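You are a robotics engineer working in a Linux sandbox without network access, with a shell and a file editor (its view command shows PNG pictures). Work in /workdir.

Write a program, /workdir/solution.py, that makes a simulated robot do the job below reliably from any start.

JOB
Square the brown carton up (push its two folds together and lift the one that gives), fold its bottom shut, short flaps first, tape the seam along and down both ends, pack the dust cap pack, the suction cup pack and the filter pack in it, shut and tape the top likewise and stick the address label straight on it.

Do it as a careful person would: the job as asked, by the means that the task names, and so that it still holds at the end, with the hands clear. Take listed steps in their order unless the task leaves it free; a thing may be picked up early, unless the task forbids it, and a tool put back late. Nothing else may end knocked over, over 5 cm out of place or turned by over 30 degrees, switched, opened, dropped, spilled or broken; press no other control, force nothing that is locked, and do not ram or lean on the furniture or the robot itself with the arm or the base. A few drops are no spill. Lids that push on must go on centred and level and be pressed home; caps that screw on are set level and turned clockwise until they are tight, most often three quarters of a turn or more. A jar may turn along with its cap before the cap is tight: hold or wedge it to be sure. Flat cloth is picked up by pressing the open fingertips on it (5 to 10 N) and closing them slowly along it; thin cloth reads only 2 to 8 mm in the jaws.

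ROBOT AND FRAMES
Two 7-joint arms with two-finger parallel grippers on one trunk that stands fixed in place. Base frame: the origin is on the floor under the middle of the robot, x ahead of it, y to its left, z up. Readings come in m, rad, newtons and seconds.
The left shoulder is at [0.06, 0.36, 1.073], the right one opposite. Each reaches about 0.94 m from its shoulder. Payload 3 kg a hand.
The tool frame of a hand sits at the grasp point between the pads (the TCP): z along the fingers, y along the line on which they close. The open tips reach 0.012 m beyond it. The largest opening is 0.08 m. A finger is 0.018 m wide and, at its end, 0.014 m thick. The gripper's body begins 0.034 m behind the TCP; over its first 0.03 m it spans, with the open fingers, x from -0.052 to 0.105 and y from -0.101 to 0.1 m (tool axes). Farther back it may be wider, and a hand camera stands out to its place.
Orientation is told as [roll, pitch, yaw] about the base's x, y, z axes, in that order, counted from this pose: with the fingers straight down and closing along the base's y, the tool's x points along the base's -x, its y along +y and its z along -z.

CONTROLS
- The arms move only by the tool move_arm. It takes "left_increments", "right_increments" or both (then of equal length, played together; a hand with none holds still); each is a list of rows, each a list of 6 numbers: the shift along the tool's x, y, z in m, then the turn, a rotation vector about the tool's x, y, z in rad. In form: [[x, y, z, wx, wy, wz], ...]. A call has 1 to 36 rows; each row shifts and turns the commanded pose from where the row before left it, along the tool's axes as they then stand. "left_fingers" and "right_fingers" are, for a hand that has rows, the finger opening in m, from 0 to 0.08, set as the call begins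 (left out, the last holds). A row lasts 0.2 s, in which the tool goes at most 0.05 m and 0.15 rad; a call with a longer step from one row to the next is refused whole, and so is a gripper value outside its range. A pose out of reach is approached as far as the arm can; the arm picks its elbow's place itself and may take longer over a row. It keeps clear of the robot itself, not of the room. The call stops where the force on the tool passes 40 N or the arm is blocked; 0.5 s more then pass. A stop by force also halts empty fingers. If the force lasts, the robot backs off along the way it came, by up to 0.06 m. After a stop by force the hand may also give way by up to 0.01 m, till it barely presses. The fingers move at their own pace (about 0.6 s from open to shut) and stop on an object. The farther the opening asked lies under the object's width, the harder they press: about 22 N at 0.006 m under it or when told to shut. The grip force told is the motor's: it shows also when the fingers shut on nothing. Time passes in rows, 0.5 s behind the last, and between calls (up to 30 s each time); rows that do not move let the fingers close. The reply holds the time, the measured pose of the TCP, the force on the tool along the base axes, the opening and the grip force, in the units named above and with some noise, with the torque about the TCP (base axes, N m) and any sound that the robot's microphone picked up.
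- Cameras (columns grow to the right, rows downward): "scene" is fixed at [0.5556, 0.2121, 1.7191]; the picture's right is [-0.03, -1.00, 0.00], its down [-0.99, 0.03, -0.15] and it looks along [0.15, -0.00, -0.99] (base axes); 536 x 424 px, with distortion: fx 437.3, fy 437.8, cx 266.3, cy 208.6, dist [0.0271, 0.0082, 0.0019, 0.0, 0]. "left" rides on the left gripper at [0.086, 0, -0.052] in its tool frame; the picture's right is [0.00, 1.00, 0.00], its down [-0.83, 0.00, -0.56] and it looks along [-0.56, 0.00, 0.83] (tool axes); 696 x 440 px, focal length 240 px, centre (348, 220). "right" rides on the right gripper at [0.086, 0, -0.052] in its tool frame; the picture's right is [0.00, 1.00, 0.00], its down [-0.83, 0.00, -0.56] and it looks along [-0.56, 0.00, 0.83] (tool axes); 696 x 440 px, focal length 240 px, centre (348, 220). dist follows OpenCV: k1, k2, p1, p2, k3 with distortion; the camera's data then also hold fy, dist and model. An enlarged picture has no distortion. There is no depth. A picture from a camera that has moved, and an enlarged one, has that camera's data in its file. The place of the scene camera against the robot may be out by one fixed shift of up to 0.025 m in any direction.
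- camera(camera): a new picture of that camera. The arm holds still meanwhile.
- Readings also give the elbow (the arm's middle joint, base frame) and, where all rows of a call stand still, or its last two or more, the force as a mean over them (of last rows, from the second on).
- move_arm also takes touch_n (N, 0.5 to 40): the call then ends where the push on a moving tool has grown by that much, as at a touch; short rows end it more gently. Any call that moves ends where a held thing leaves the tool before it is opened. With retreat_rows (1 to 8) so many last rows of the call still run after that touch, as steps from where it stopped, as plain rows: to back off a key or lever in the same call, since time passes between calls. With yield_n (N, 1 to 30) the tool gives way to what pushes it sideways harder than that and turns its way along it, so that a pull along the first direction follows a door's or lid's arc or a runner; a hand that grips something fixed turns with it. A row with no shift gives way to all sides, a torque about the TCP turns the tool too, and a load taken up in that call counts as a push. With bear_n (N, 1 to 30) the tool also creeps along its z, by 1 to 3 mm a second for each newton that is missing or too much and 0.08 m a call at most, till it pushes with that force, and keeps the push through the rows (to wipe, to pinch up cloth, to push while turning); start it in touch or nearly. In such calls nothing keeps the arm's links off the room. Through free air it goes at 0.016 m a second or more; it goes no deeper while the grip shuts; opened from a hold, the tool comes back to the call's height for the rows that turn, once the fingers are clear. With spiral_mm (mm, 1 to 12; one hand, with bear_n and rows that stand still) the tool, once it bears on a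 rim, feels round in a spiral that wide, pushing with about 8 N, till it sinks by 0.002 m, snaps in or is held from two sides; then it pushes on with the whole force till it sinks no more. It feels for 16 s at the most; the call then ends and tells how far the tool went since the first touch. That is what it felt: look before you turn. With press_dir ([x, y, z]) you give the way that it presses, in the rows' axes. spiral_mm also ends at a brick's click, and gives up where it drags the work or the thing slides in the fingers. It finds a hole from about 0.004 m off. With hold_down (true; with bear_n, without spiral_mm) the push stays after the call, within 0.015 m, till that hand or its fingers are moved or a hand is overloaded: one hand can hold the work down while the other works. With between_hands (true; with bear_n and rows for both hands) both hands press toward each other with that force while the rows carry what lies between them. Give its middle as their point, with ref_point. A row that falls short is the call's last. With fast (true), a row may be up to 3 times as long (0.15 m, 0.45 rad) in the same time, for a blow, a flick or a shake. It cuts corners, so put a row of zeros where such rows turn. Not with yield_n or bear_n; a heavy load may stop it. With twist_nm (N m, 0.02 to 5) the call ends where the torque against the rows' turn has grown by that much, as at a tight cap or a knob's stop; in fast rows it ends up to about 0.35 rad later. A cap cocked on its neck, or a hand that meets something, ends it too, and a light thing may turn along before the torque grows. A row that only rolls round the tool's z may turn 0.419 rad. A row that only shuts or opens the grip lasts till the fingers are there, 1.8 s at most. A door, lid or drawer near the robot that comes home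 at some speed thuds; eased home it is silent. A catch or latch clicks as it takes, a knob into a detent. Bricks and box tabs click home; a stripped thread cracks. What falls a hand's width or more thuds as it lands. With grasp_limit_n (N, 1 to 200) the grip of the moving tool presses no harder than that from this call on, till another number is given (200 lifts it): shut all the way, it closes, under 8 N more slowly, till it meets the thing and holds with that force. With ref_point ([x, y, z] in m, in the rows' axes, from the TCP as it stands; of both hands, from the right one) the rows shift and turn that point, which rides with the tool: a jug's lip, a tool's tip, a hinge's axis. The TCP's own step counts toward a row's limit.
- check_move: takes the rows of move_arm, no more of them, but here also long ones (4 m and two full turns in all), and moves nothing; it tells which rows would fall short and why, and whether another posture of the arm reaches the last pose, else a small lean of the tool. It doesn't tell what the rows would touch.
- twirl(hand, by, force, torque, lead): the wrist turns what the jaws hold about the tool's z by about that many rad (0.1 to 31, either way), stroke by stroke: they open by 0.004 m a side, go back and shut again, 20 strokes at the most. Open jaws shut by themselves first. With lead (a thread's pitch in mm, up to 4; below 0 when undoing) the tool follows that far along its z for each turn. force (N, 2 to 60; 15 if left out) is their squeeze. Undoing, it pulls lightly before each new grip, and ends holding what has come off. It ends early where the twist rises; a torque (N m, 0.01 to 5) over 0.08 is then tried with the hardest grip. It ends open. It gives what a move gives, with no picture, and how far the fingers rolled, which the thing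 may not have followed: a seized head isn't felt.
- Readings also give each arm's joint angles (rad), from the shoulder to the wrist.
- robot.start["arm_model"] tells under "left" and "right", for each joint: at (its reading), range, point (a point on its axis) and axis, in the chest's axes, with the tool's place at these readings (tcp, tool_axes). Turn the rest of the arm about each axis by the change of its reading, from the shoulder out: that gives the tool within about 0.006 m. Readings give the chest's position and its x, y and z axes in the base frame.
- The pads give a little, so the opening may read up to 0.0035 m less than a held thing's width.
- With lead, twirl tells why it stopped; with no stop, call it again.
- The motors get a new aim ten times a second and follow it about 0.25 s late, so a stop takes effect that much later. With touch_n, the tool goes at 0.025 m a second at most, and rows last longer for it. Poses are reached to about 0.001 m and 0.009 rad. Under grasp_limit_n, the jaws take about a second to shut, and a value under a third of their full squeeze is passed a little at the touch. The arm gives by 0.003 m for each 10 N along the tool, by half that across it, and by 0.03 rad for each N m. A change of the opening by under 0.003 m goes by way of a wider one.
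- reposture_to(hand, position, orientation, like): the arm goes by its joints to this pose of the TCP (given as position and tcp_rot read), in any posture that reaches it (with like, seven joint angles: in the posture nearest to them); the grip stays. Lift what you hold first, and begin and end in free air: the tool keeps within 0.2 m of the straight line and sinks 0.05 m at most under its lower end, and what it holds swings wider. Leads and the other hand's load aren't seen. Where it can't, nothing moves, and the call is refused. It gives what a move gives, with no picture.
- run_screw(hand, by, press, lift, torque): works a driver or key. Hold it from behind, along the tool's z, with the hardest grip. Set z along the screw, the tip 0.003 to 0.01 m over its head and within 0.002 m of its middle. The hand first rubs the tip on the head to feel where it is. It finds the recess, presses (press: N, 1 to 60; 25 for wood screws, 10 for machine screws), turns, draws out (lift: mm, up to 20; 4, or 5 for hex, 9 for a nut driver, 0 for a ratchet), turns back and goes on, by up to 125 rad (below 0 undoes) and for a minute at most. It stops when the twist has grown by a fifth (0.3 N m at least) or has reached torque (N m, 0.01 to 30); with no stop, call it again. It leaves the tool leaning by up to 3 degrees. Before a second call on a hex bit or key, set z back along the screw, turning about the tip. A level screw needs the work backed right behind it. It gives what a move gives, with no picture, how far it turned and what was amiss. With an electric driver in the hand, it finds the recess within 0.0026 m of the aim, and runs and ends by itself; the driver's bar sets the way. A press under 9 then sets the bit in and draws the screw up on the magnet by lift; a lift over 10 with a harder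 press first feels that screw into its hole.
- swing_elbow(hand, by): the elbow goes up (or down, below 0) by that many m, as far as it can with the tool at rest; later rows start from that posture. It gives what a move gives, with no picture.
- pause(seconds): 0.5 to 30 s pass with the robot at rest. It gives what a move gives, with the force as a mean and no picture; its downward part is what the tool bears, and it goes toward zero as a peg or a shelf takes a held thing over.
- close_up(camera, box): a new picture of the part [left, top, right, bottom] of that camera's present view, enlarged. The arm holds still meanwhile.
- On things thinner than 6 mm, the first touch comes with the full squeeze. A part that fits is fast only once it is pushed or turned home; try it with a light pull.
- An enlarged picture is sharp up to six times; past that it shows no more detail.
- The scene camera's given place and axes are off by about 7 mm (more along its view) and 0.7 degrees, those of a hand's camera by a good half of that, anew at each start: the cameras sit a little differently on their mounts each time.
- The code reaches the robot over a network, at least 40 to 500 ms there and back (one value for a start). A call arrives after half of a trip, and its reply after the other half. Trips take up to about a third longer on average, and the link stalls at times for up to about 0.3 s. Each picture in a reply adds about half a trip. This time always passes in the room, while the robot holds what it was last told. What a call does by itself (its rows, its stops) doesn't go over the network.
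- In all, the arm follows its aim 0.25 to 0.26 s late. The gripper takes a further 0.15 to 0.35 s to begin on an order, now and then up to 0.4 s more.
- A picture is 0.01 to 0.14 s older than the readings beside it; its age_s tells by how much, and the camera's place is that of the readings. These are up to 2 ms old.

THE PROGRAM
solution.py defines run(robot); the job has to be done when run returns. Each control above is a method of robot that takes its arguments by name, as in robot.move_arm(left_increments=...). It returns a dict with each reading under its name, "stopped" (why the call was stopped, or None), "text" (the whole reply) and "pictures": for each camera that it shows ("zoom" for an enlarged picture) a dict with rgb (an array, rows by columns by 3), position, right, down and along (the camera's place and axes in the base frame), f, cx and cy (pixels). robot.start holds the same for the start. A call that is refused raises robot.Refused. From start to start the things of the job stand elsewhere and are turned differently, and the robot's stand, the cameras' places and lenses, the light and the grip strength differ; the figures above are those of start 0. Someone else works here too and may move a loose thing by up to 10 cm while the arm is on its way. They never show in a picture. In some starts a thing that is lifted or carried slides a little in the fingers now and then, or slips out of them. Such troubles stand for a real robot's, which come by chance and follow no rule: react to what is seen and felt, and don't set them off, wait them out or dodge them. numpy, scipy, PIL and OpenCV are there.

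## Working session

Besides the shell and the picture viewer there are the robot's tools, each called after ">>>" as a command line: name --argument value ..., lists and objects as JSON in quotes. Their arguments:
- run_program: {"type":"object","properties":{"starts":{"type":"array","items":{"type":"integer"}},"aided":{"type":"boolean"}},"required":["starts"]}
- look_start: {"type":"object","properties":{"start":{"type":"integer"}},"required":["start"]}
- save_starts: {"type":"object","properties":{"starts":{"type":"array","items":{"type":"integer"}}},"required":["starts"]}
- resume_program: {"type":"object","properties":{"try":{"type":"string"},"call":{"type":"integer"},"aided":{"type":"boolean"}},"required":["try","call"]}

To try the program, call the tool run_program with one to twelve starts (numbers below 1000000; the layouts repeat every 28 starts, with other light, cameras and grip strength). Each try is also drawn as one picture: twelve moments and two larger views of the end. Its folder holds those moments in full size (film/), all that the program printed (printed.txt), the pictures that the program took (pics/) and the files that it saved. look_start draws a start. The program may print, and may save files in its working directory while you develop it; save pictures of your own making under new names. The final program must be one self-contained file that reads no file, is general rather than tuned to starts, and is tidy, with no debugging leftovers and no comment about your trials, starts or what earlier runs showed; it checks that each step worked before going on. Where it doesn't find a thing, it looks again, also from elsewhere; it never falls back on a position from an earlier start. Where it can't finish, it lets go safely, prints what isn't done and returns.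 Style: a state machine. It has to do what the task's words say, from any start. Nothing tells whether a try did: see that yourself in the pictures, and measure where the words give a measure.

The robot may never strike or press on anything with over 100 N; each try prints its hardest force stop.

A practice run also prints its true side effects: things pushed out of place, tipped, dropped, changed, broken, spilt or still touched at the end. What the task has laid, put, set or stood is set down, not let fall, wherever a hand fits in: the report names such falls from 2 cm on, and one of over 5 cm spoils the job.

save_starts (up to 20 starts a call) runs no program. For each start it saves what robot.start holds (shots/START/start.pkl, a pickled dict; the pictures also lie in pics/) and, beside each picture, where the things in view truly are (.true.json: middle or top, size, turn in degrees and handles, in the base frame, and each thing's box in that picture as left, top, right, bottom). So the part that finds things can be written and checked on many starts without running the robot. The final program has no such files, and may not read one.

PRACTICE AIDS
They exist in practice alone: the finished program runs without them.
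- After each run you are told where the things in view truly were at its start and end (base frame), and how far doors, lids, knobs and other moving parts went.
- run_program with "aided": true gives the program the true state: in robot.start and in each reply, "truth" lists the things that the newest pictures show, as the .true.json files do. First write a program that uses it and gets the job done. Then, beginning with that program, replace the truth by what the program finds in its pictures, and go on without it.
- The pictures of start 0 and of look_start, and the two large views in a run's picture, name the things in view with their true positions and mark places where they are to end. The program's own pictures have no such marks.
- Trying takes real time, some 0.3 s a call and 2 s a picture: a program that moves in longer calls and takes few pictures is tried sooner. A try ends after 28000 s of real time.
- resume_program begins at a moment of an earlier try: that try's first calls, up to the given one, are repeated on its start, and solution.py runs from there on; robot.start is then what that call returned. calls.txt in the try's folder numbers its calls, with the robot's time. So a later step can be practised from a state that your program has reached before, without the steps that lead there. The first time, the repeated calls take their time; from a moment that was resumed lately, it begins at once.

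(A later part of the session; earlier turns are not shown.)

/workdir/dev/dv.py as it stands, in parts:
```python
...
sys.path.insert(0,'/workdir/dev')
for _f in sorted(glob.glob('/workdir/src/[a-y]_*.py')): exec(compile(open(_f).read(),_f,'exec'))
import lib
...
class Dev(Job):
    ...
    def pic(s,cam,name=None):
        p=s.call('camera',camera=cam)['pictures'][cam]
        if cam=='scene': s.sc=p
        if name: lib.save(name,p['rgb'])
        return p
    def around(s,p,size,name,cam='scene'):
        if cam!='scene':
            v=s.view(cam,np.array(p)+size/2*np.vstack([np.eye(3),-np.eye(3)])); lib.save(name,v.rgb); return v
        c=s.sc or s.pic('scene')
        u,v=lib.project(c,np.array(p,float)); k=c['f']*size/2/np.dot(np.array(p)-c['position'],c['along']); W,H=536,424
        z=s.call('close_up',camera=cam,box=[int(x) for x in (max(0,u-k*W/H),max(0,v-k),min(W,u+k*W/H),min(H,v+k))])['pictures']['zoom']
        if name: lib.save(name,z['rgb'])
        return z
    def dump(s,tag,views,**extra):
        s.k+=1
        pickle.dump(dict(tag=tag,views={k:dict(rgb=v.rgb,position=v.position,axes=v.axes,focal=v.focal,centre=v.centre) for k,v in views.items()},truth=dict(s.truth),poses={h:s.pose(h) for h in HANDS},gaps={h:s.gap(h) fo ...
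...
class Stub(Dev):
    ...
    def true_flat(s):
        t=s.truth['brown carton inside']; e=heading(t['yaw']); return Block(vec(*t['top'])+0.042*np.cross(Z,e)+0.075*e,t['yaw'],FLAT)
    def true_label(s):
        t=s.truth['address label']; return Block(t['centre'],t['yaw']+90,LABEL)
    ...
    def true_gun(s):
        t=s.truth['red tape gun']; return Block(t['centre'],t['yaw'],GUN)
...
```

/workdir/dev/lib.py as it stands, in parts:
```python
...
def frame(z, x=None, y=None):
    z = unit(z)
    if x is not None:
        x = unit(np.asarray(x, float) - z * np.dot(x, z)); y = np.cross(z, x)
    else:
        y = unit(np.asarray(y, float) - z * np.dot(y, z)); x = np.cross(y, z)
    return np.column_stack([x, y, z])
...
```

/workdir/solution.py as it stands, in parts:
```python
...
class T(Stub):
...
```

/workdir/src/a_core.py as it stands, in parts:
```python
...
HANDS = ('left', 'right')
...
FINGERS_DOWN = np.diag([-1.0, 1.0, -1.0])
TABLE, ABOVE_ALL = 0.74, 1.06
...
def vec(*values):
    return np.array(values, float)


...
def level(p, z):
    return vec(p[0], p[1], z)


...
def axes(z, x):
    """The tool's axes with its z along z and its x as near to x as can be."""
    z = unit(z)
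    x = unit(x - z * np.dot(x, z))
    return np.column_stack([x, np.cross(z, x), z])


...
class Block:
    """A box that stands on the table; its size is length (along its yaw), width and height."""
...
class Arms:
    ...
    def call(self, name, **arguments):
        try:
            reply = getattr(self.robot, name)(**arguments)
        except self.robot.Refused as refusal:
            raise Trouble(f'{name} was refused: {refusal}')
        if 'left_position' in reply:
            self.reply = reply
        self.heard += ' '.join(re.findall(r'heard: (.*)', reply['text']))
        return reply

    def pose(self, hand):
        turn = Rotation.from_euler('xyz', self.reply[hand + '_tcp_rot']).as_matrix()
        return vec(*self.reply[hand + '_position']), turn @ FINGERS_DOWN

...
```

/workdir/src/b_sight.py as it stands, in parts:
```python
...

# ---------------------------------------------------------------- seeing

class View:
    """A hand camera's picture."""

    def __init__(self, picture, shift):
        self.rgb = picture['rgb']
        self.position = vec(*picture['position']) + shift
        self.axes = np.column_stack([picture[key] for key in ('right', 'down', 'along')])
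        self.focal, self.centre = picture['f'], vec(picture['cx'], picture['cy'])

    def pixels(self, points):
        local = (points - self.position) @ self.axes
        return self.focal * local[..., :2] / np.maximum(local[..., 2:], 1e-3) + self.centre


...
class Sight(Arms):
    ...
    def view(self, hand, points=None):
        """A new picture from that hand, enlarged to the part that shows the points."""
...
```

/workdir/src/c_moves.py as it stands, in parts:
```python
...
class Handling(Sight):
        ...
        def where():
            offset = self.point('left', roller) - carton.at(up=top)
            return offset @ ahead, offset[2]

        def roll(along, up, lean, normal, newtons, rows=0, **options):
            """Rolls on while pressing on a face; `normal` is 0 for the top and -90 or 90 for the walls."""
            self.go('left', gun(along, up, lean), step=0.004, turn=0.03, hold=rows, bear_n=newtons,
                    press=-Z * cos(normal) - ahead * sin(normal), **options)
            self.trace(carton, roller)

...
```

View /workdir/view/a.png

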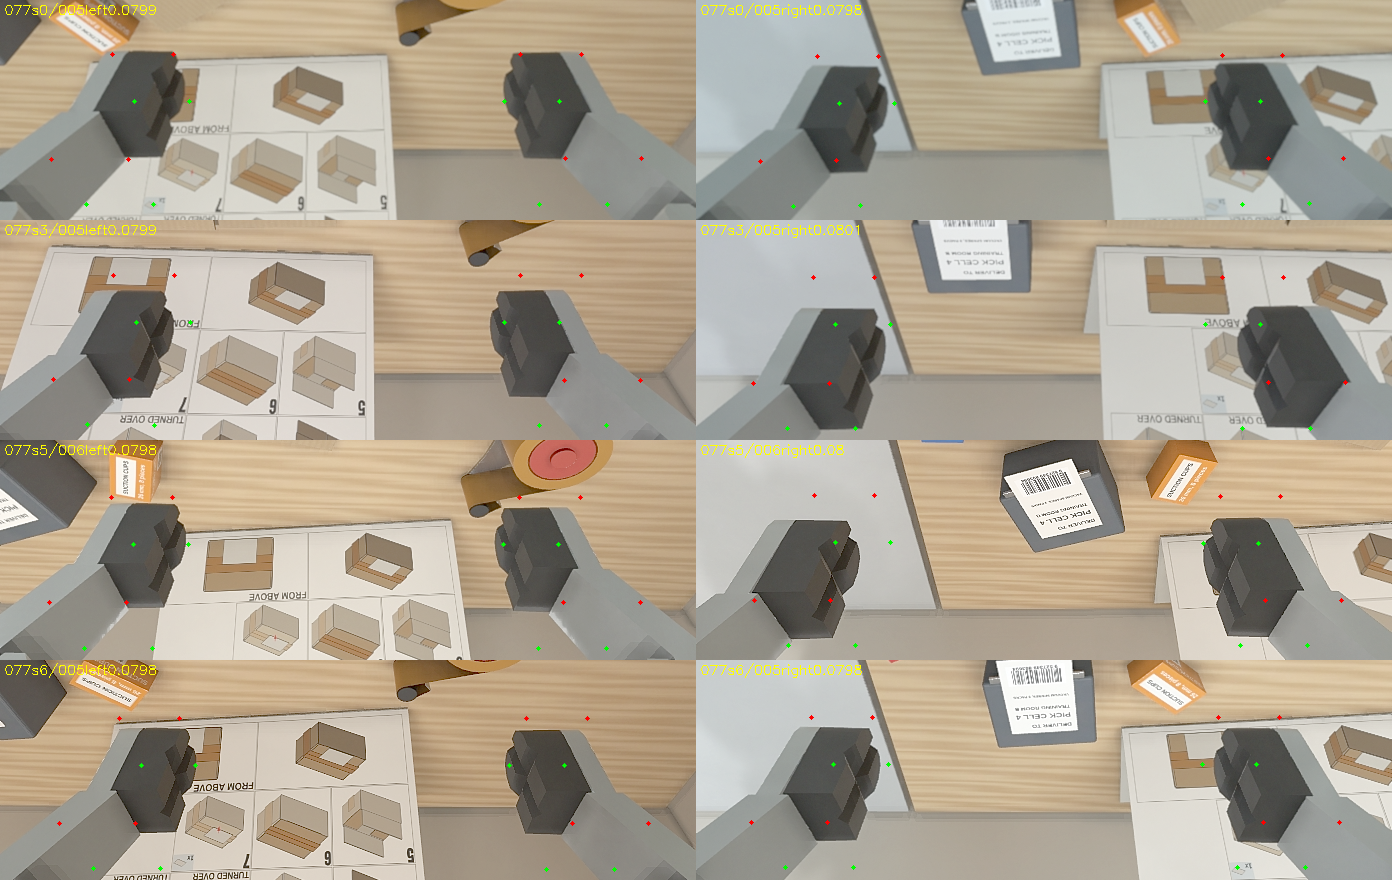

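```bash
cd /workdir; python3 - <<'E'
s=open('src/b_sight.py').read()
i=s.index('# ---------------------------------------------------------------- seeing')
open('src/b_sight.py','w').write(s[:i].rstrip()+'\n')
E
git init -q 2>/dev/null; mv src/b_sight.py src/b1_things.py; for f in src/*.py; do echo $f; done
sed -i "s#\[a-y\]_\*.py#[a-y]*.py#" dev/dv.py
mv src/a_core.py src/a0_core.py; mv src/c_moves.py src/c0_moves.py; mv src/d_things.py src/d0_packs.py; mv src/e_job.py src/e0_job.py
cat > src/b2_edges.py <<'E'


# ---------------------------------------------------------------- fitting edges to pictures

# Colours are told on a log scale: lightness, red over green, green over blue.
COLOUR_AXES = np.array([[1 / 3, 1 / 3, 1 / 3], [1.5, -1.5, 0], [0, 1.5, -1.5]], np.float32)
ANY, LIGHTER, DARKER, REDDER, YELLOWER = np.zeros(3), X, -X, Y, Z
CAMERA = vec(0.086, 0, -0.052)
CAMERA_AXES = np.column_stack([Y, vec(-0.827, 0, -0.5625), vec(-0.5625, 0, 0.827)])
PICTURE = vec(696, 440)
TABLE_TOP = TABLE * Z, np.eye(3)


def sample(image, pixels):
    """The image's values at these places; zero beyond its border."""
    places = pixels.reshape(-1, 1, 2).astype(np.float32)
    values = [cv2.remap(image, places[i:i + 32000], None, cv2.INTER_LINEAR) for i in range(0, len(places), 32000)]
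    return np.concatenate(values).reshape(pixels.shape[:-1] + image.shape[2:])


class View:
    """A hand camera's picture."""

    def __init__(self, rgb, position, axes, focal, centre):
        self.rgb, self.position, self.axes, self.focal, self.centre = rgb, position, axes, focal, centre
        self.colour = np.log(rgb.astype(np.float32) + 12) @ COLOUR_AXES.T
        self.open = np.ones(rgb.shape[:2], np.float32)
        self._slopes = {}

    def pixels(self, points):
        local = (points - self.position) @ self.axes
        return self.focal * local[..., :2] / np.maximum(local[..., 2:], 1e-3) + self.centre

    def hide(self, points):
        """Leaves out of account what lies behind the hull of these points."""
        cv2.fillConvexPoly(self.open, cv2.convexHull(np.clip(self.pixels(points), -9999, 9999).astype(np.int32)), 0)
        self._slopes = {}

    def slopes(self, blur):
        """The change of colour along the rows and down the columns, scaled so that a step shows by its height."""
        blur = 2 ** (round(2 * math.log2(max(blur, 1))) / 2)
        if blur not in self._slopes:
            smooth = cv2.GaussianBlur(self.colour, (0, 0), blur)
            self._slopes[blur] = [np.gradient(smooth, axis=axis) * self.open[..., None] * (2.5 * blur) for axis in (1, 0)]
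        return self._slopes[blur]

    def contrast(self, edges, blur):
        """How clearly each edge shows when the picture is blurred by that many metres, from -1 to 1."""
        start, end, tint, face, other_face = np.moveaxis(edges, -2, 0)
        first, last, sight = self.pixels(start), self.pixels(end), self.position - start
        pixels = first[..., None, :] + (last - first)[..., None, :] * (np.arange(0.5, 6)[:, None] / 6)
        run = (last - first) / (np.linalg.norm(last - first, axis=-1, keepdims=True) + 1)
        depth = max(0.05, -np.mean(sight @ self.axes[:, 2]))
        right, below = (sample(slope, pixels).mean(axis=-2) for slope in self.slopes(blur * self.focal / depth))
        step = right * run[..., 1:] - below * run[..., :1]
        step = np.where(tint.any(axis=-1), (step * tint).sum(axis=-1), np.linalg.norm(step, axis=-1))
        return step / (abs(step) + 0.25) * (np.maximum((face * sight).sum(axis=-1), (other_face * sight).sum(axis=-1)) > 0)


def edge(start, end, tint=ANY, faces=(Z, Z), piece=1.0):
    """A straight edge between two faces, cut into pieces. Its left side has this tint compared with its right."""
    marks = np.linspace(start, end, math.ceil(np.linalg.norm(np.subtract(end, start)) / piece) + 1)
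    return np.array([(a, b, tint, *faces) for a, b in zip(marks, marks[1:])], float)


def ring(points, tint, **options):
    """The edges of a flat patch whose corners are given anticlockwise."""
    return np.vstack([edge(a, b, tint, **options) for a, b in zip(points, np.roll(points, -1, axis=0))])


def rectangle(along, across, height):
    return [(along[i], across[j], height) for i, j in ((0, 0), (1, 0), (1, 1), (0, 1))]


def box_edges(size, piece=1.0):
    half, edges = vec(*size) / 2, []
    for run, first, second in ((X, Y, Z), (Y, Z, X), (Z, X, Y)):
        for faces in ((a * first, b * second) for a in (-1, 1) for b in (-1, 1)):
            middle = (faces[0] + faces[1] + Z) * half
            edges.append(edge(middle - run * half, middle + run * half, ANY, faces, piece))
    return np.vstack(edges)


def posed(edges, places, frame=TABLE_TOP):
    """The edges in the base frame for each place (x, y, yaw) in the plane of the frame."""
    turns = frame[1] @ Rotation.from_euler('z', places[:, 2:], degrees=True).as_matrix()
    moved = (edges.reshape(-1, 3) @ turns.transpose(0, 2, 1)).reshape(len(places), *edges.shape)
    moved[:, :, :2] += (frame[0] + places[:, :2] @ frame[1].T[:2])[:, None, None]
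    moved[:, :, 2] = edges[:, 2]
    return moved


def grid(middle, spans, steps):
    ranges = [m + step * np.arange(-round(span / step), round(span / step) + 1) for m, span, step in zip(middle, spans, steps)]
    return np.stack(np.meshgrid(*ranges), axis=-1).reshape(-1, len(ranges))


def rate(views, edges_at, places, blur):
    """The mean contrast of the edges at each of the places."""
    batches = map(edges_at, np.array_split(places, len(places) // 1000 + 1))
    return np.concatenate([np.mean([view.contrast(edges, blur).mean(axis=1) for view in views], axis=0) for edges in batches])


def candidates(views, edges_at, middle, spans, steps, count=12):
    """The best places of a grid that lie apart from each other."""
    places, best = grid(middle, spans, steps), []
    scores = rate(views, edges_at, places, 0.55 * steps[0])
    for _ in range(count):
        best.append(places[scores.argmax()])
        scores[(abs(places - best[-1]) < 1.5 * vec(*steps)).all(axis=1)] = -1
    return np.array(best)


def refine(views, edges_at, places, steps):
    """Climbs from these places in ever finer steps; returns the best place and its mean contrast."""
    steps = vec(*steps)
    while steps[0] > 0.0003:
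        steps = steps / 1.6
        for _ in range(2):
            tried = places[:, None] + grid(0 * steps, steps, steps)
            scores = rate(views, edges_at, tried.reshape(-1, len(steps)), 0.8 * steps[0]).reshape(len(places), -1)
            places, scores = tried[np.arange(len(places)), scores.argmax(axis=1)], scores.max(axis=1)
        places = places[np.argsort(-scores)[:max(3, len(places) // 2)]]
    return places[0], scores.max()


def locate(views, edges, middle, spans, steps, frame=TABLE_TOP):
    """The place (x, y, yaw) within the spans at which the edges fit best, and their mean contrast there."""
    def edges_at(places):
        return posed(edges, places, frame)

    return refine(views, edges_at, candidates(views, edges_at, middle, spans, steps), steps)
E
cat > src/b3_sight.py <<'E'


class Sight(Arms):
    pass
E
cat > dev/dm.py <<'E'
from dv import *
import json, warnings; warnings.simplefilter('ignore')
def mkview(d): return View(d['rgb'],d['position'],d['axes'],d['focal'],d['centre'])
def picview(p): return View(p['rgb'],vec(*p['position']),np.column_stack([p[k] for k in('right','down','along')]),p['f'],vec(p['cx'],p['cy']))
def load(f):
    d=pickle.load(open(f,'rb')); d['views']={k:mkview(v) for k,v in d['views'].items()}; d['f']=f; d['what']=d.get('name'); d['run']=f.split('/')[-2]; d['k']=int(d['run'].split('start')[1]); d['name']=d['run'].replace('_start','s')+'/'+f.split('/')[-1][1:4]; return d
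def dumps(tag,pat='0[7-9]*'): return [load(f) for f in sorted(glob.glob('/workdir/runs/%s/d???_%s.pkl'%(pat,tag)))]
def sheet(ims,cols,w,names=None,out='/workdir/view/a.png'):
    L=[]
    for i,im in enumerate(ims):
        im=np.ascontiguousarray(np.clip(im,0,255).astype(np.uint8)); 
        if im.ndim==2: im=np.dstack([im]*3)
        im=cv2.resize(im,(w,int(im.shape[0]*w/im.shape[1])),interpolation=cv2.INTER_AREA)
        if names: cv2.putText(im,names[i],(4,14),0,0.45,(255,255,0),1)
        L.append(im)
    rows=[]
    for i in range(0,len(L),cols):
        r=L[i:i+cols]; h=max(x.shape[0] for x in r)
        rows.append(np.hstack([np.pad(x,((0,h-x.shape[0]),(0,0),(0,0))) for x in r]+[np.zeros((h,w,3),np.uint8)]*(cols-len(r))))
    cv2.imwrite(out,np.vstack(rows)[:,:,::-1])
def draw(v,E,im=None,col=(0,255,0),gamma=1):
    im=(255*(v.rgb/255.)**gamma).astype(np.uint8) if im is None else im
    for e in E:
        s=v.position-e[0]
        if max(e[3]@s,e[4]@s)>0: cv2.line(im,*[tuple(np.clip(v.pixels(q)*16,-1e5,1e5).round().astype(int).tolist()) for q in e[:2]],col,1,cv2.LINE_AA,4)
    return im
def shots(ks=range(36)):
    for k in ks:
        st=pickle.load(open('/workdir/shots/%d/start.pkl'%k,'rb')); T={}
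        for c in ('scene','left','right'):
            j=json.load(open('/workdir/shots/%d/pics/000_%s.true.json'%(k,c)))
            for t in (j if isinstance(j,list) else j.get('things',j.get('truth'))): T[t['name']]=t
        poses={h:(vec(*st[h+'_position']),Rotation.from_euler('xyz',st[h+'_tcp_rot']).as_matrix()@FINGERS_DOWN) for h in HANDS}
        yield dict(name='sh%d'%k,truth=T,poses=poses,views={h:picview(st['pictures'][h]) for h in HANDS},start=st,k=k)
E
cd /tmp; python3 -c "
import sys; sys.path.insert(0,'/workdir/dev')
from dm import *
d=dumps('survey','077_start6')[0]
v=d['views']['left_pads']; p,R=d['poses']['left']
print(v.position, R.T@(v.position-p), R.T@v.axes)
im=(255*(v.rgb/255.)**.5).astype(np.uint8)
c=cv2.resize(im[170:320,90:220],None,fx=6,fy=6,interpolation=cv2.INTER_CUBIC)
for x in range(90,220,10): cv2.putText(c,str(x),((x-90)*6,12),0,.4,(255,0,0),1); cv2.line(c,((x-90)*6+3,0),((x-90)*6+3,900),(0,255,0),1)
for y in range(170,320,10): cv2.putText(c,str(y),(0,(y-170)*6),0,.4,(255,0,0),1); cv2.line(c,(0,(y-170)*6+3),(900,(y-170)*6+3),(0,255,0),1)
sheet([c],1,780)
"
```

```text
src/a_core.py
src/b1_things.py
src/c_moves.py
src/d_things.py
src/e_job.py
[0.51  0.469 1.133] [ 0.087 -0.001 -0.052] [[-0.001 -0.827 -0.562]
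 [ 1.    -0.    -0.002]
 [ 0.001 -0.562  0.827]]
```

View /workdir/view/a.png

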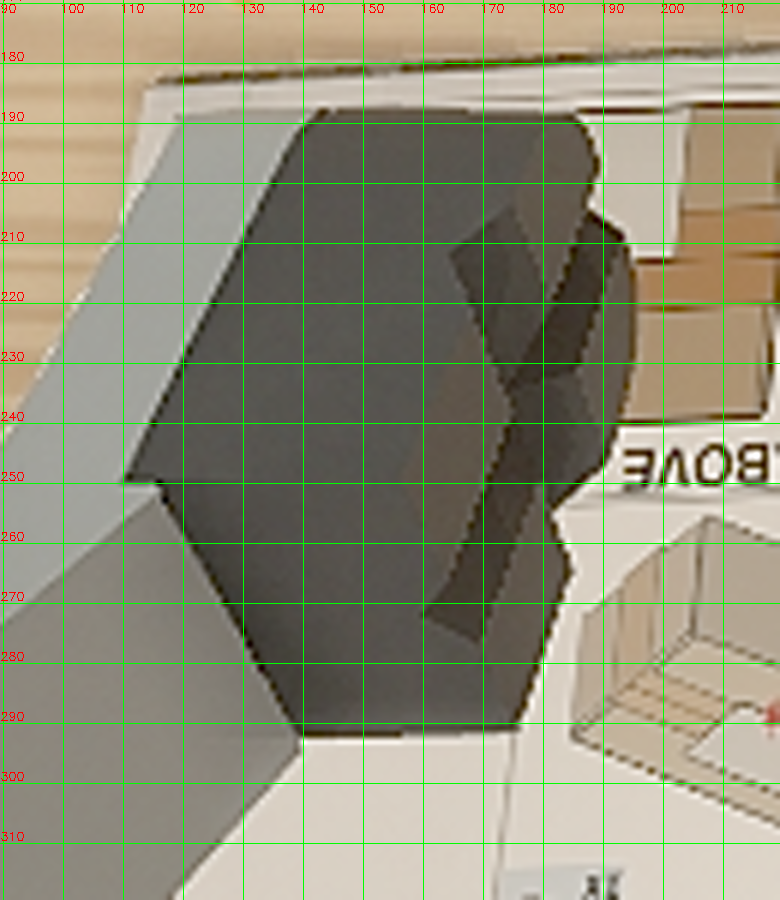

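```bash
cd /tmp; cat > t1.py <<'E'
import sys; sys.path.insert(0,'/workdir/dev')
from dm import *
from scipy.optimize import minimize
def pad_edges(q):
    yo,yi,zb,y2,xw=q
    out=[]
    for s in (-1,1):
        P=[(xw,yi,.012),(xw,yo,.012),(xw,yo,zb)],[(xw,y2,zb),(-xw,y2,zb),(-xw,yi,zb),(-xw,yi,zb+.006)]
        for line in P:
            for a,b in zip(line,line[1:]): out.append(edge(vec(*a)*(1,s,1),vec(*b)*(1,s,1),-s*DARKER,(-Z,-Z)))
    return np.vstack(out)
def at(E,pose):
    p,R=pose
    def f(shifts):
        m=np.repeat((E@R.T)[None],len(shifts),0); m[:,:,2]=E[:,2]; m[:,:,:2]+=(p-shifts@R.T)[:,None,None]; return m
    return f
D=dumps('survey','077*'); q=vec(.05,.04,-.0055,.0487,.009)
V=[(d['views'][h+'_pads'],d['poses'][h],d['name']+h) for d in D for h in HANDS]
for it in range(3):
    E=pad_edges(q); S=[]
    for v,pose,n in V:
        f=at(E,pose); st=(.0015,)*3
        if it==0: c=candidates([v],f,(0,0,0),(.012,)*3,st,6)
        else: c=S0[len(S)][None]
        s,sc=refine([v],f,c,st); S.append(s)
        if it==2: print(n,(s*1000).round(1),round(sc,2))
    S0=np.array(S)
    r=minimize(lambda q:-sum(v.contrast(at(pad_edges(q/1000),pose)(s[None]),.0002).mean() for (v,pose,n),s in zip(V,S)),q*1000,method='Powell',options=dict(xtol=.01,maxiter=3)); q=r.x/1000; print(q*1000,r.fun/len(V),S0.mean(0)*1000)
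sheet([draw(v,at(pad_edges(q),pose)(s[None])[0],gamma=.5)[150:340] for (v,pose,n),s in list(zip(V,S))[:6]],2,696)
E
time python3 t1.py
```

```text
[49.604 40.404 -5.424 48.891  8.98 ] -0.5653455851824687 [ 0.471  0.962 -0.498]
[49.61  40.382 -5.416 48.903  8.963] -0.5724561236060755 [ 0.46   0.991 -0.516]
077s0/005left [-1.   1.  -2.6] 0.58
077s0/005right [ 0.2  0.8 -0.4] 0.59
077s10/005left [2.3 2.8 1.3] 0.57
077s10/005right [ 7.2 -2.1 -3.7] 0.62
077s18/006left [-4.1  0.   0.6] 0.57
077s18/006right [ 1.3 -0.5 -4.3] 0.63
077s23/006left [ 4.1  0.8 -1.1] 0.56
077s23/006right [ 3.9  1.9 -7.4] 0.57
077s3/005left [ 2.7  4.2 -0.4] 0.59
077s3/005right [-3.2 -3.   7.9] 0.59
077s5/006left [ 3.5  1.6 -3.3] 0.46
077s5/006right [-2.9  3.7  6.4] 0.56
077s6/005left [ 3.6  0.6 -2.6] 0.6
077s6/005right [-2.9 -0.4  2.6] 0.63
077s8/006left [ 1.5  2.3 -5.4] 0.53
077s8/006right [-8.6  1.9  4.5] 0.51
[49.625 40.386 -5.414 48.903  8.963] -0.5728962041617932 [ 0.484  0.977 -0.516]
real	0m17.991s
user	0m15.851s
sys	0m2.292s
```

View /workdir/view/a.png

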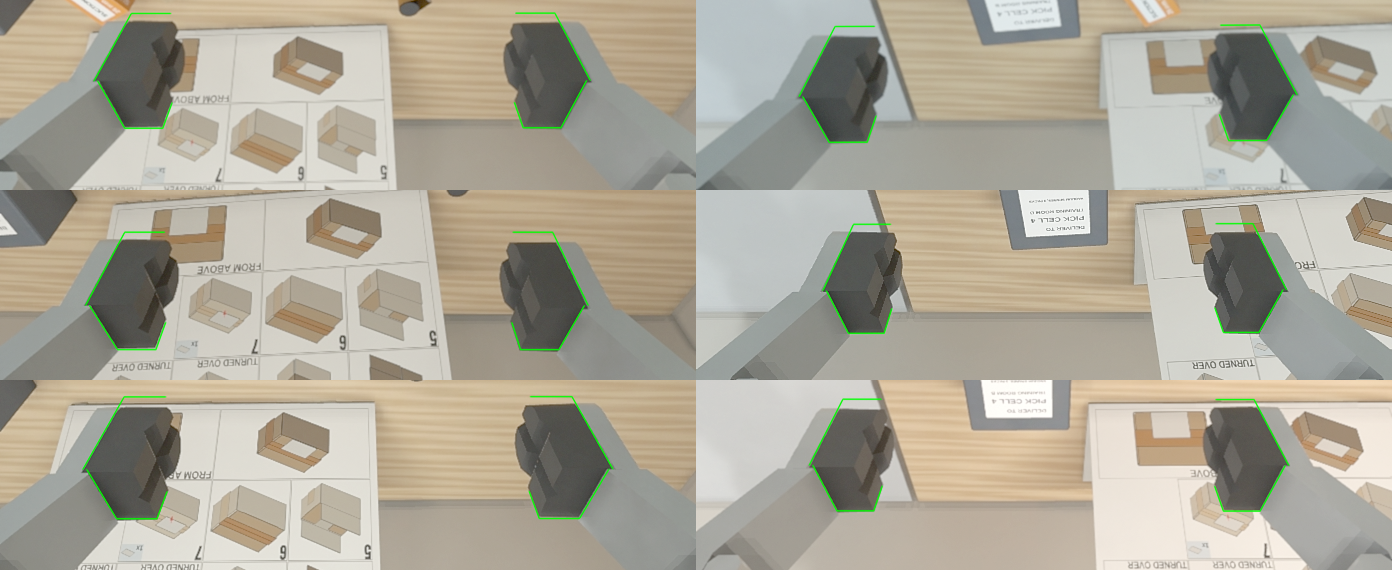

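```bash
cd /tmp; cat > t1.py <<'E'
import sys; sys.path.insert(0,'/workdir/dev')
from dm import *
from scipy.optimize import minimize
def pad_edges(q):
    yo,yi,zb,y2,xw,zt=q
    out=[]
    for s in (-1,1):
        P=[(xw,yi,zt),(xw,yo,zt),(xw,yo,zb)],[(xw,y2,zb),(-xw,y2,zb),(-xw,yi,zb),(-xw,yi,zb+.006)]
        for line in P:
            for a,b in zip(line,line[1:]): out.append(edge(vec(*a)*(1,s,1),vec(*b)*(1,s,1),-s*DARKER,(-Z,-Z)))
    return np.vstack(out)
def at(E,pose):
    p,R=pose
    def f(e):
        T=Rotation.from_rotvec(-np.radians(e[:,3:])*CAMERA_AXES[:,2]).as_matrix()
        m=np.repeat(E[None],len(e),0); m[:,:,:2]=((E[:,:2].reshape(1,-1,3)-CAMERA-e[:,None,:3])@T.transpose(0,2,1)+CAMERA).reshape(len(e),-1,2,3)
        m=m@R.T; m[:,:,2]=E[:,2]; m[:,:,:2]+=p; return m
    return f
D=dumps('survey','077*'); q=vec(.0496,.0404,-.0054,.0489,.009,.0095)
V=[(d['views'][h+'_pads'],d['poses'][h],d['name']+h) for d in D for h in HANDS]
for it in range(3):
    E=pad_edges(q); S=[]
    for v,pose,n in V:
        f=at(E,pose); st=(.0015,)*3+(1,)
        if it==0: c=candidates([v],f,(0,0,0,0),(.012,)*3+(0,),st,6)
        else: c=S0[len(S)][None]
        s,sc=refine([v],f,c,st); s,sc=refine([v],f,s[None],vec(*st)/3); S.append(s)
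        if it==2: print(n,(s*(1000,1000,1000,1)).round(1),round(sc,2))
    S0=np.array(S)
    r=minimize(lambda q:-sum(v.contrast(at(pad_edges(q/1000),pose)(s[None]),.0002).mean() for (v,pose,n),s in zip(V,S)),q*1000,method='Powell',options=dict(xtol=.01,maxiter=3)); q=r.x/1000; print(q*1000,r.fun/len(V),S0.mean(0)*1000)
pickle.dump({(d['k'],h):S0[2*i+j] for i,d in enumerate(D) for j,h in enumerate(HANDS)},open('/workdir/dev/cal.pkl','wb'))
E=pad_edges(q); S=[]
for d in shots():
    for h in HANDS:
        f=at(E,d['poses'][h]); v=d['views'][h]
        s,sc=refine([v],f,candidates([v],f,(0,0,0,0),(.012,)*3+(0,),st,6),st); S.append([*s*(1000,1000,1000,1),sc])
S=np.array(S); print(S.mean(0),np.median(S,0),S.std(0),np.sort(S[:,4])[:8]); print(S[[0,1,6,7,10,11,12,13,16,17,20,21]].round(1))
E
time python3 t1.py
```

```text
[49.609 40.414 -5.402 48.899  9.     9.498] -0.7541955539748203 [  0.53    0.933  -0.482 -67.444]
[49.624 40.421 -5.402 48.899  9.     9.498] -0.7543222491887648 [  0.555   0.933  -0.494 -67.444]
077s0/005left [-1.   0.8 -2.6 -0.2] 0.74
077s0/005right [ 0.2  0.9 -0.4  0.2] 0.72
077s10/005left [ 2.4  2.6  1.4 -0.4] 0.76
077s10/005right [ 7.1 -2.2 -3.6 -0.1] 0.78
077s18/006left [-4.1  0.4  0.5  0.4] 0.76
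077s18/006right [ 1.6 -0.4 -4.4  0.3] 0.76
077s23/006left [ 4.5  0.7 -1.2  0.1] 0.75
077s23/006right [ 4.2  2.2 -7.3  0.3] 0.73
077s3/005left [ 2.7  4.3 -0.4  0.2] 0.75
077s3/005right [-3.3 -2.9  7.8  0.2] 0.76
077s5/006left [ 3.6  1.1 -3.3 -0.6] 0.74
077s5/006right [-3.2  4.   6.2  0.3] 0.77
077s6/005left [ 3.9  0.5 -2.7 -0.1] 0.78
077s6/005right [-3.  -0.4  2.8 -0.2] 0.78
077s8/006left [ 1.8  1.5 -5.4 -1. ] 0.73
077s8/006right [-8.6  1.5  4.5 -0.5] 0.76
[49.628 40.421 -5.402 48.899  9.     9.509] -0.7543788438157939 [  0.567   0.921  -0.494 -75.582]
[ 1.5    0.918 -0.719 -0.06   0.722] [ 1.323  0.933 -1.15  -0.013  0.74 ] [3.587 2.363 4.684 0.415 0.058] [0.536 0.542 0.568 0.569 0.598 0.624 0.626 0.637]
[[-1.   0.7 -3.  -0.4  0.7]
 [-0.   0.2 -1.1  0.3  0.7]
 [ 2.8  3.9 -1.1  0.1  0.8]
 [-3.3 -3.4  8.1  0.2  0.8]
 [ 4.3  0.9 -3.4 -0.6  0.7]
 [-2.9  4.1  6.3  0.2  0.8]
 [ 4.   0.4 -2.4 -0.3  0.7]
 [-3.4 -0.6  2.9 -0.2  0.8]
 [ 1.5  1.7 -5.4 -1.   0.7]
 [-8.6  2.   4.5 -0.4  0.7]
 [ 2.5  2.5  1.2 -0.3  0.7]
 [ 7.5 -2.6 -4.5  0.   0.8]]
real	0m39.124s
user	0m36.457s
sys	0m2.712s
```

```bash
cd /tmp; cat >> /workdir/dev/dm.py <<'E'
CAL=pickle.load(open('/workdir/dev/cal.pkl','rb'))
def cal(d,key,h=None):
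    h=h or key; v=d['views'][key]
    if d['run']>'080': return v
    e=CAL[d['k'],h]; R=v.axes@CAMERA_AXES.T
    return View(v.rgb,v.position+R@(e[:3]-BIAS),v.axes@rot(Z,e[3]),v.focal,v.centre)
BIAS=vec(0,0,0)
class Tr(Stub):
    def __init__(s,d): s.truth=d['truth']; s.packs={}
def ortho(v,b,z,ha,hb,res=.0005):
    A,B=np.meshgrid(np.arange(-ha,ha,res),np.arange(hb,-hb,-res))
    return sample(v.rgb.astype(np.float32),v.pixels(level(b.middle,z)+A[...,None]*b.along+B[...,None]*b.across))
def ticks(im,ha,hb,res=.0005,step=.02):
    im=np.ascontiguousarray(np.clip(im,0,255).astype(np.uint8))
    for a in np.arange(-.2,.21,step):
        x,y=int(round((a+ha)/res)),int(round((hb-a)/res))
        cv2.putText(im,'%d'%round(a*1000),(x-8,10),0,.3,(0,0,255),1); cv2.putText(im,'%d'%round(a*1000),(0,y+3),0,.3,(0,0,255),1)
        for b in np.arange(-.2,.21,step): cv2.circle(im,(x,int(round((hb-b)/res))),1,(0,255,0),-1)
    return im
E
python3 -c "
import sys; sys.path.insert(0,'/workdir/dev')
from dm import *
F=np.mean([ortho(cal(d,'left'),Tr(d).true_flat(),.749,.21,.14) for d in dumps('flat','077*')],0)
G=np.mean([ortho(cal(d,'left'),Tr(d).true_gun(),.777,.21,.08) for d in dumps('gun','07[79]*')],0)
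G2=np.mean([ortho(cal(d,'left'),Tr(d).true_gun(),.797,.21,.08) for d in dumps('gun','07[79]*')],0)
L=np.mean([ortho(cal(d,'right'),Tr(d).true_label(),.815,.21,.08) for d in dumps('survey','077*')],0)
sheet([ticks((F-110)*2.5+110,.21,.14),np.vstack([ticks(G*1.3,.21,.08),ticks(G2*1.3,.21,.08)]),ticks(L,.21,.08)],2,840)
"
```

```text
(no output)
```

View /workdir/view/a.png

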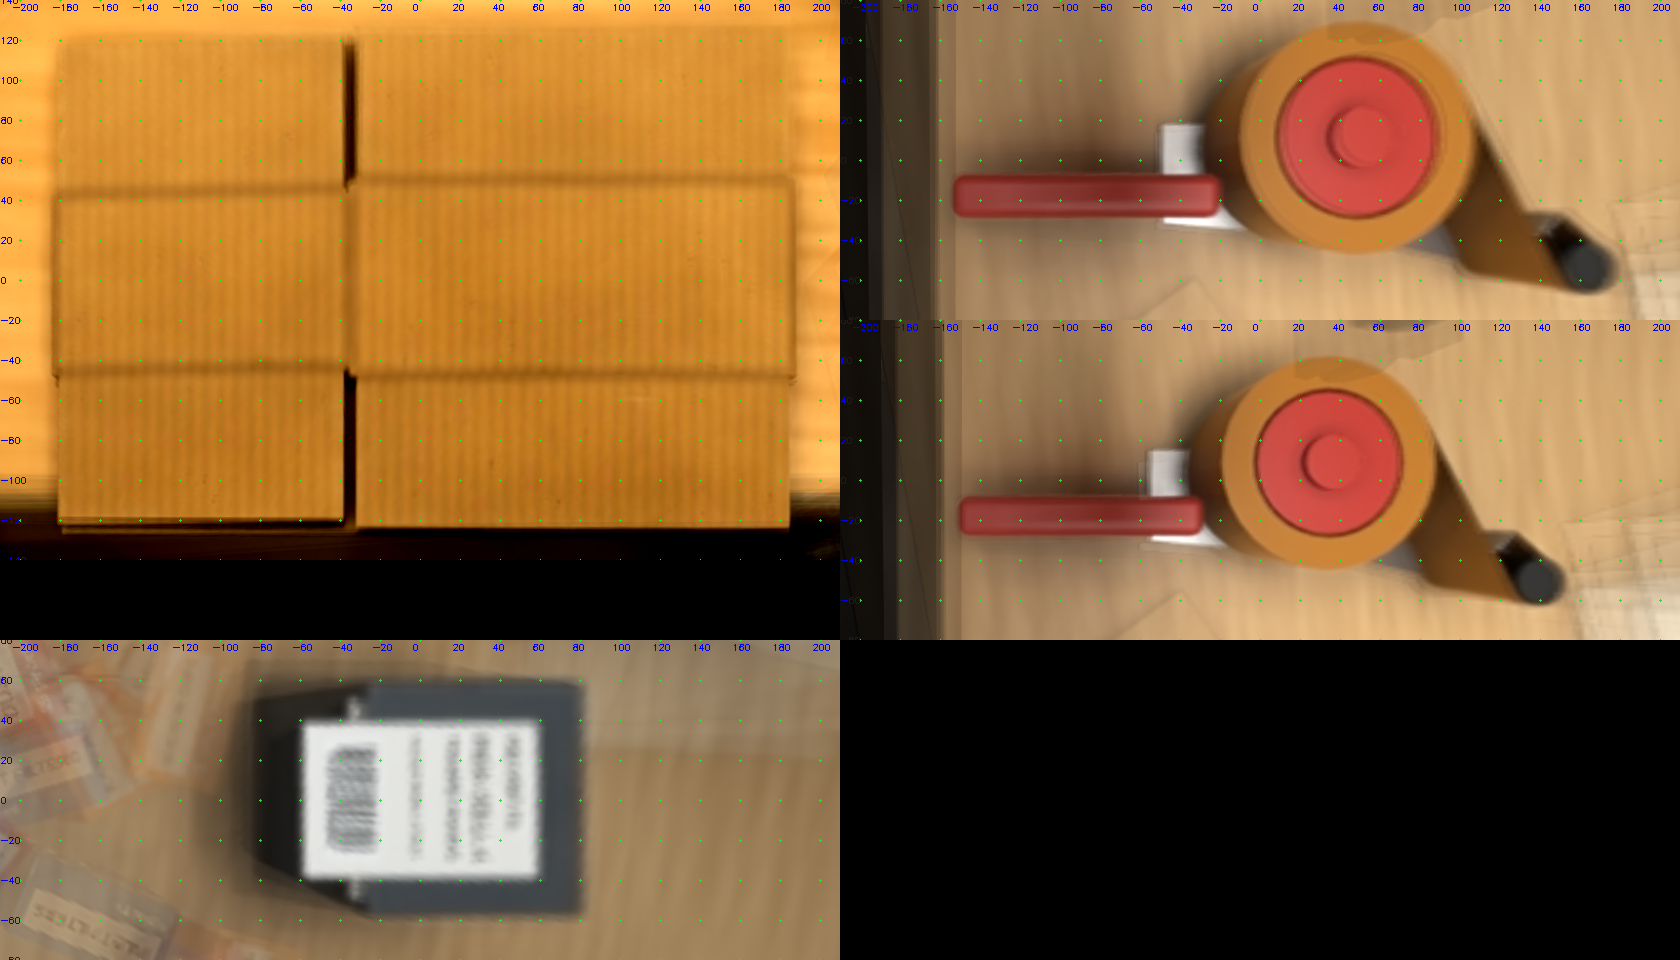

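```bash
cd /tmp; cat > t2.py <<'E'
import sys; sys.path.insert(0,'/workdir/dev')
from dm import *
im=np.zeros((900,900,3),np.uint8)
def put(c,col):
    q=np.clip((c[:,1:]*(250,-250)+(300,300)).astype(int),0,899); im[q[:,1],q[:,0]]=col
rng=np.random.default_rng(0); W=[]
for d in shots():
    v=d['views']['right']; T=d['truth']
    P=np.c_[rng.uniform(.6,.9,3000),rng.uniform(-.14,.05,3000),np.full(3000,.74)]
    c=sample(v.colour,v.pixels(P)); c=c[c[:,0]>0]
    if len(c)<500: continue
    w=np.median(c,0); W.append(w)
    P=np.c_[rng.uniform(.6,.9,3000),rng.uniform(.1,.9,3000),np.full(3000,.74)]; vl=d['views']['left']; c=sample(vl.colour,vl.pixels(P)); c=c[c[:,0]>0]; put(c[:600]-np.median(c,0),(120,120,120))
    for n,col in zip(PACKS,((255,0,0),(255,160,0),(60,90,255))):
        if n not in T: continue
        b=Block(T[n]['centre'],T[n]['yaw'],np.array(PACKS[n])*(.85,.85,1)); P=b.middle+(rng.uniform(-.5,.5,(300,3))*b.size)@b.axes.T
        c=sample(v.colour,v.pixels(P)); put(c[c[:,0]>0]-w,col)
for k in range(-4,10): cv2.line(im,(300+k*62,0),(300+k*62,900),(0,60,0)); cv2.line(im,(0,300+k*62),(900,300+k*62),(0,60,0)); cv2.putText(im,'%.2f'%(k*.25),(300+k*62,12),0,.4,(0,255,0)); cv2.putText(im,'%.2f'%(-k*.25),(0,300+k*62),0,.4,(0,255,0))
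print(np.min(W,0),np.mean(W,0),np.max(W,0)); sheet([im],1,900)
E
python3 t2.py
```

```text
[4.495 0.138 0.268] [4.805 0.256 0.398] [5.043 0.326 0.522]
```

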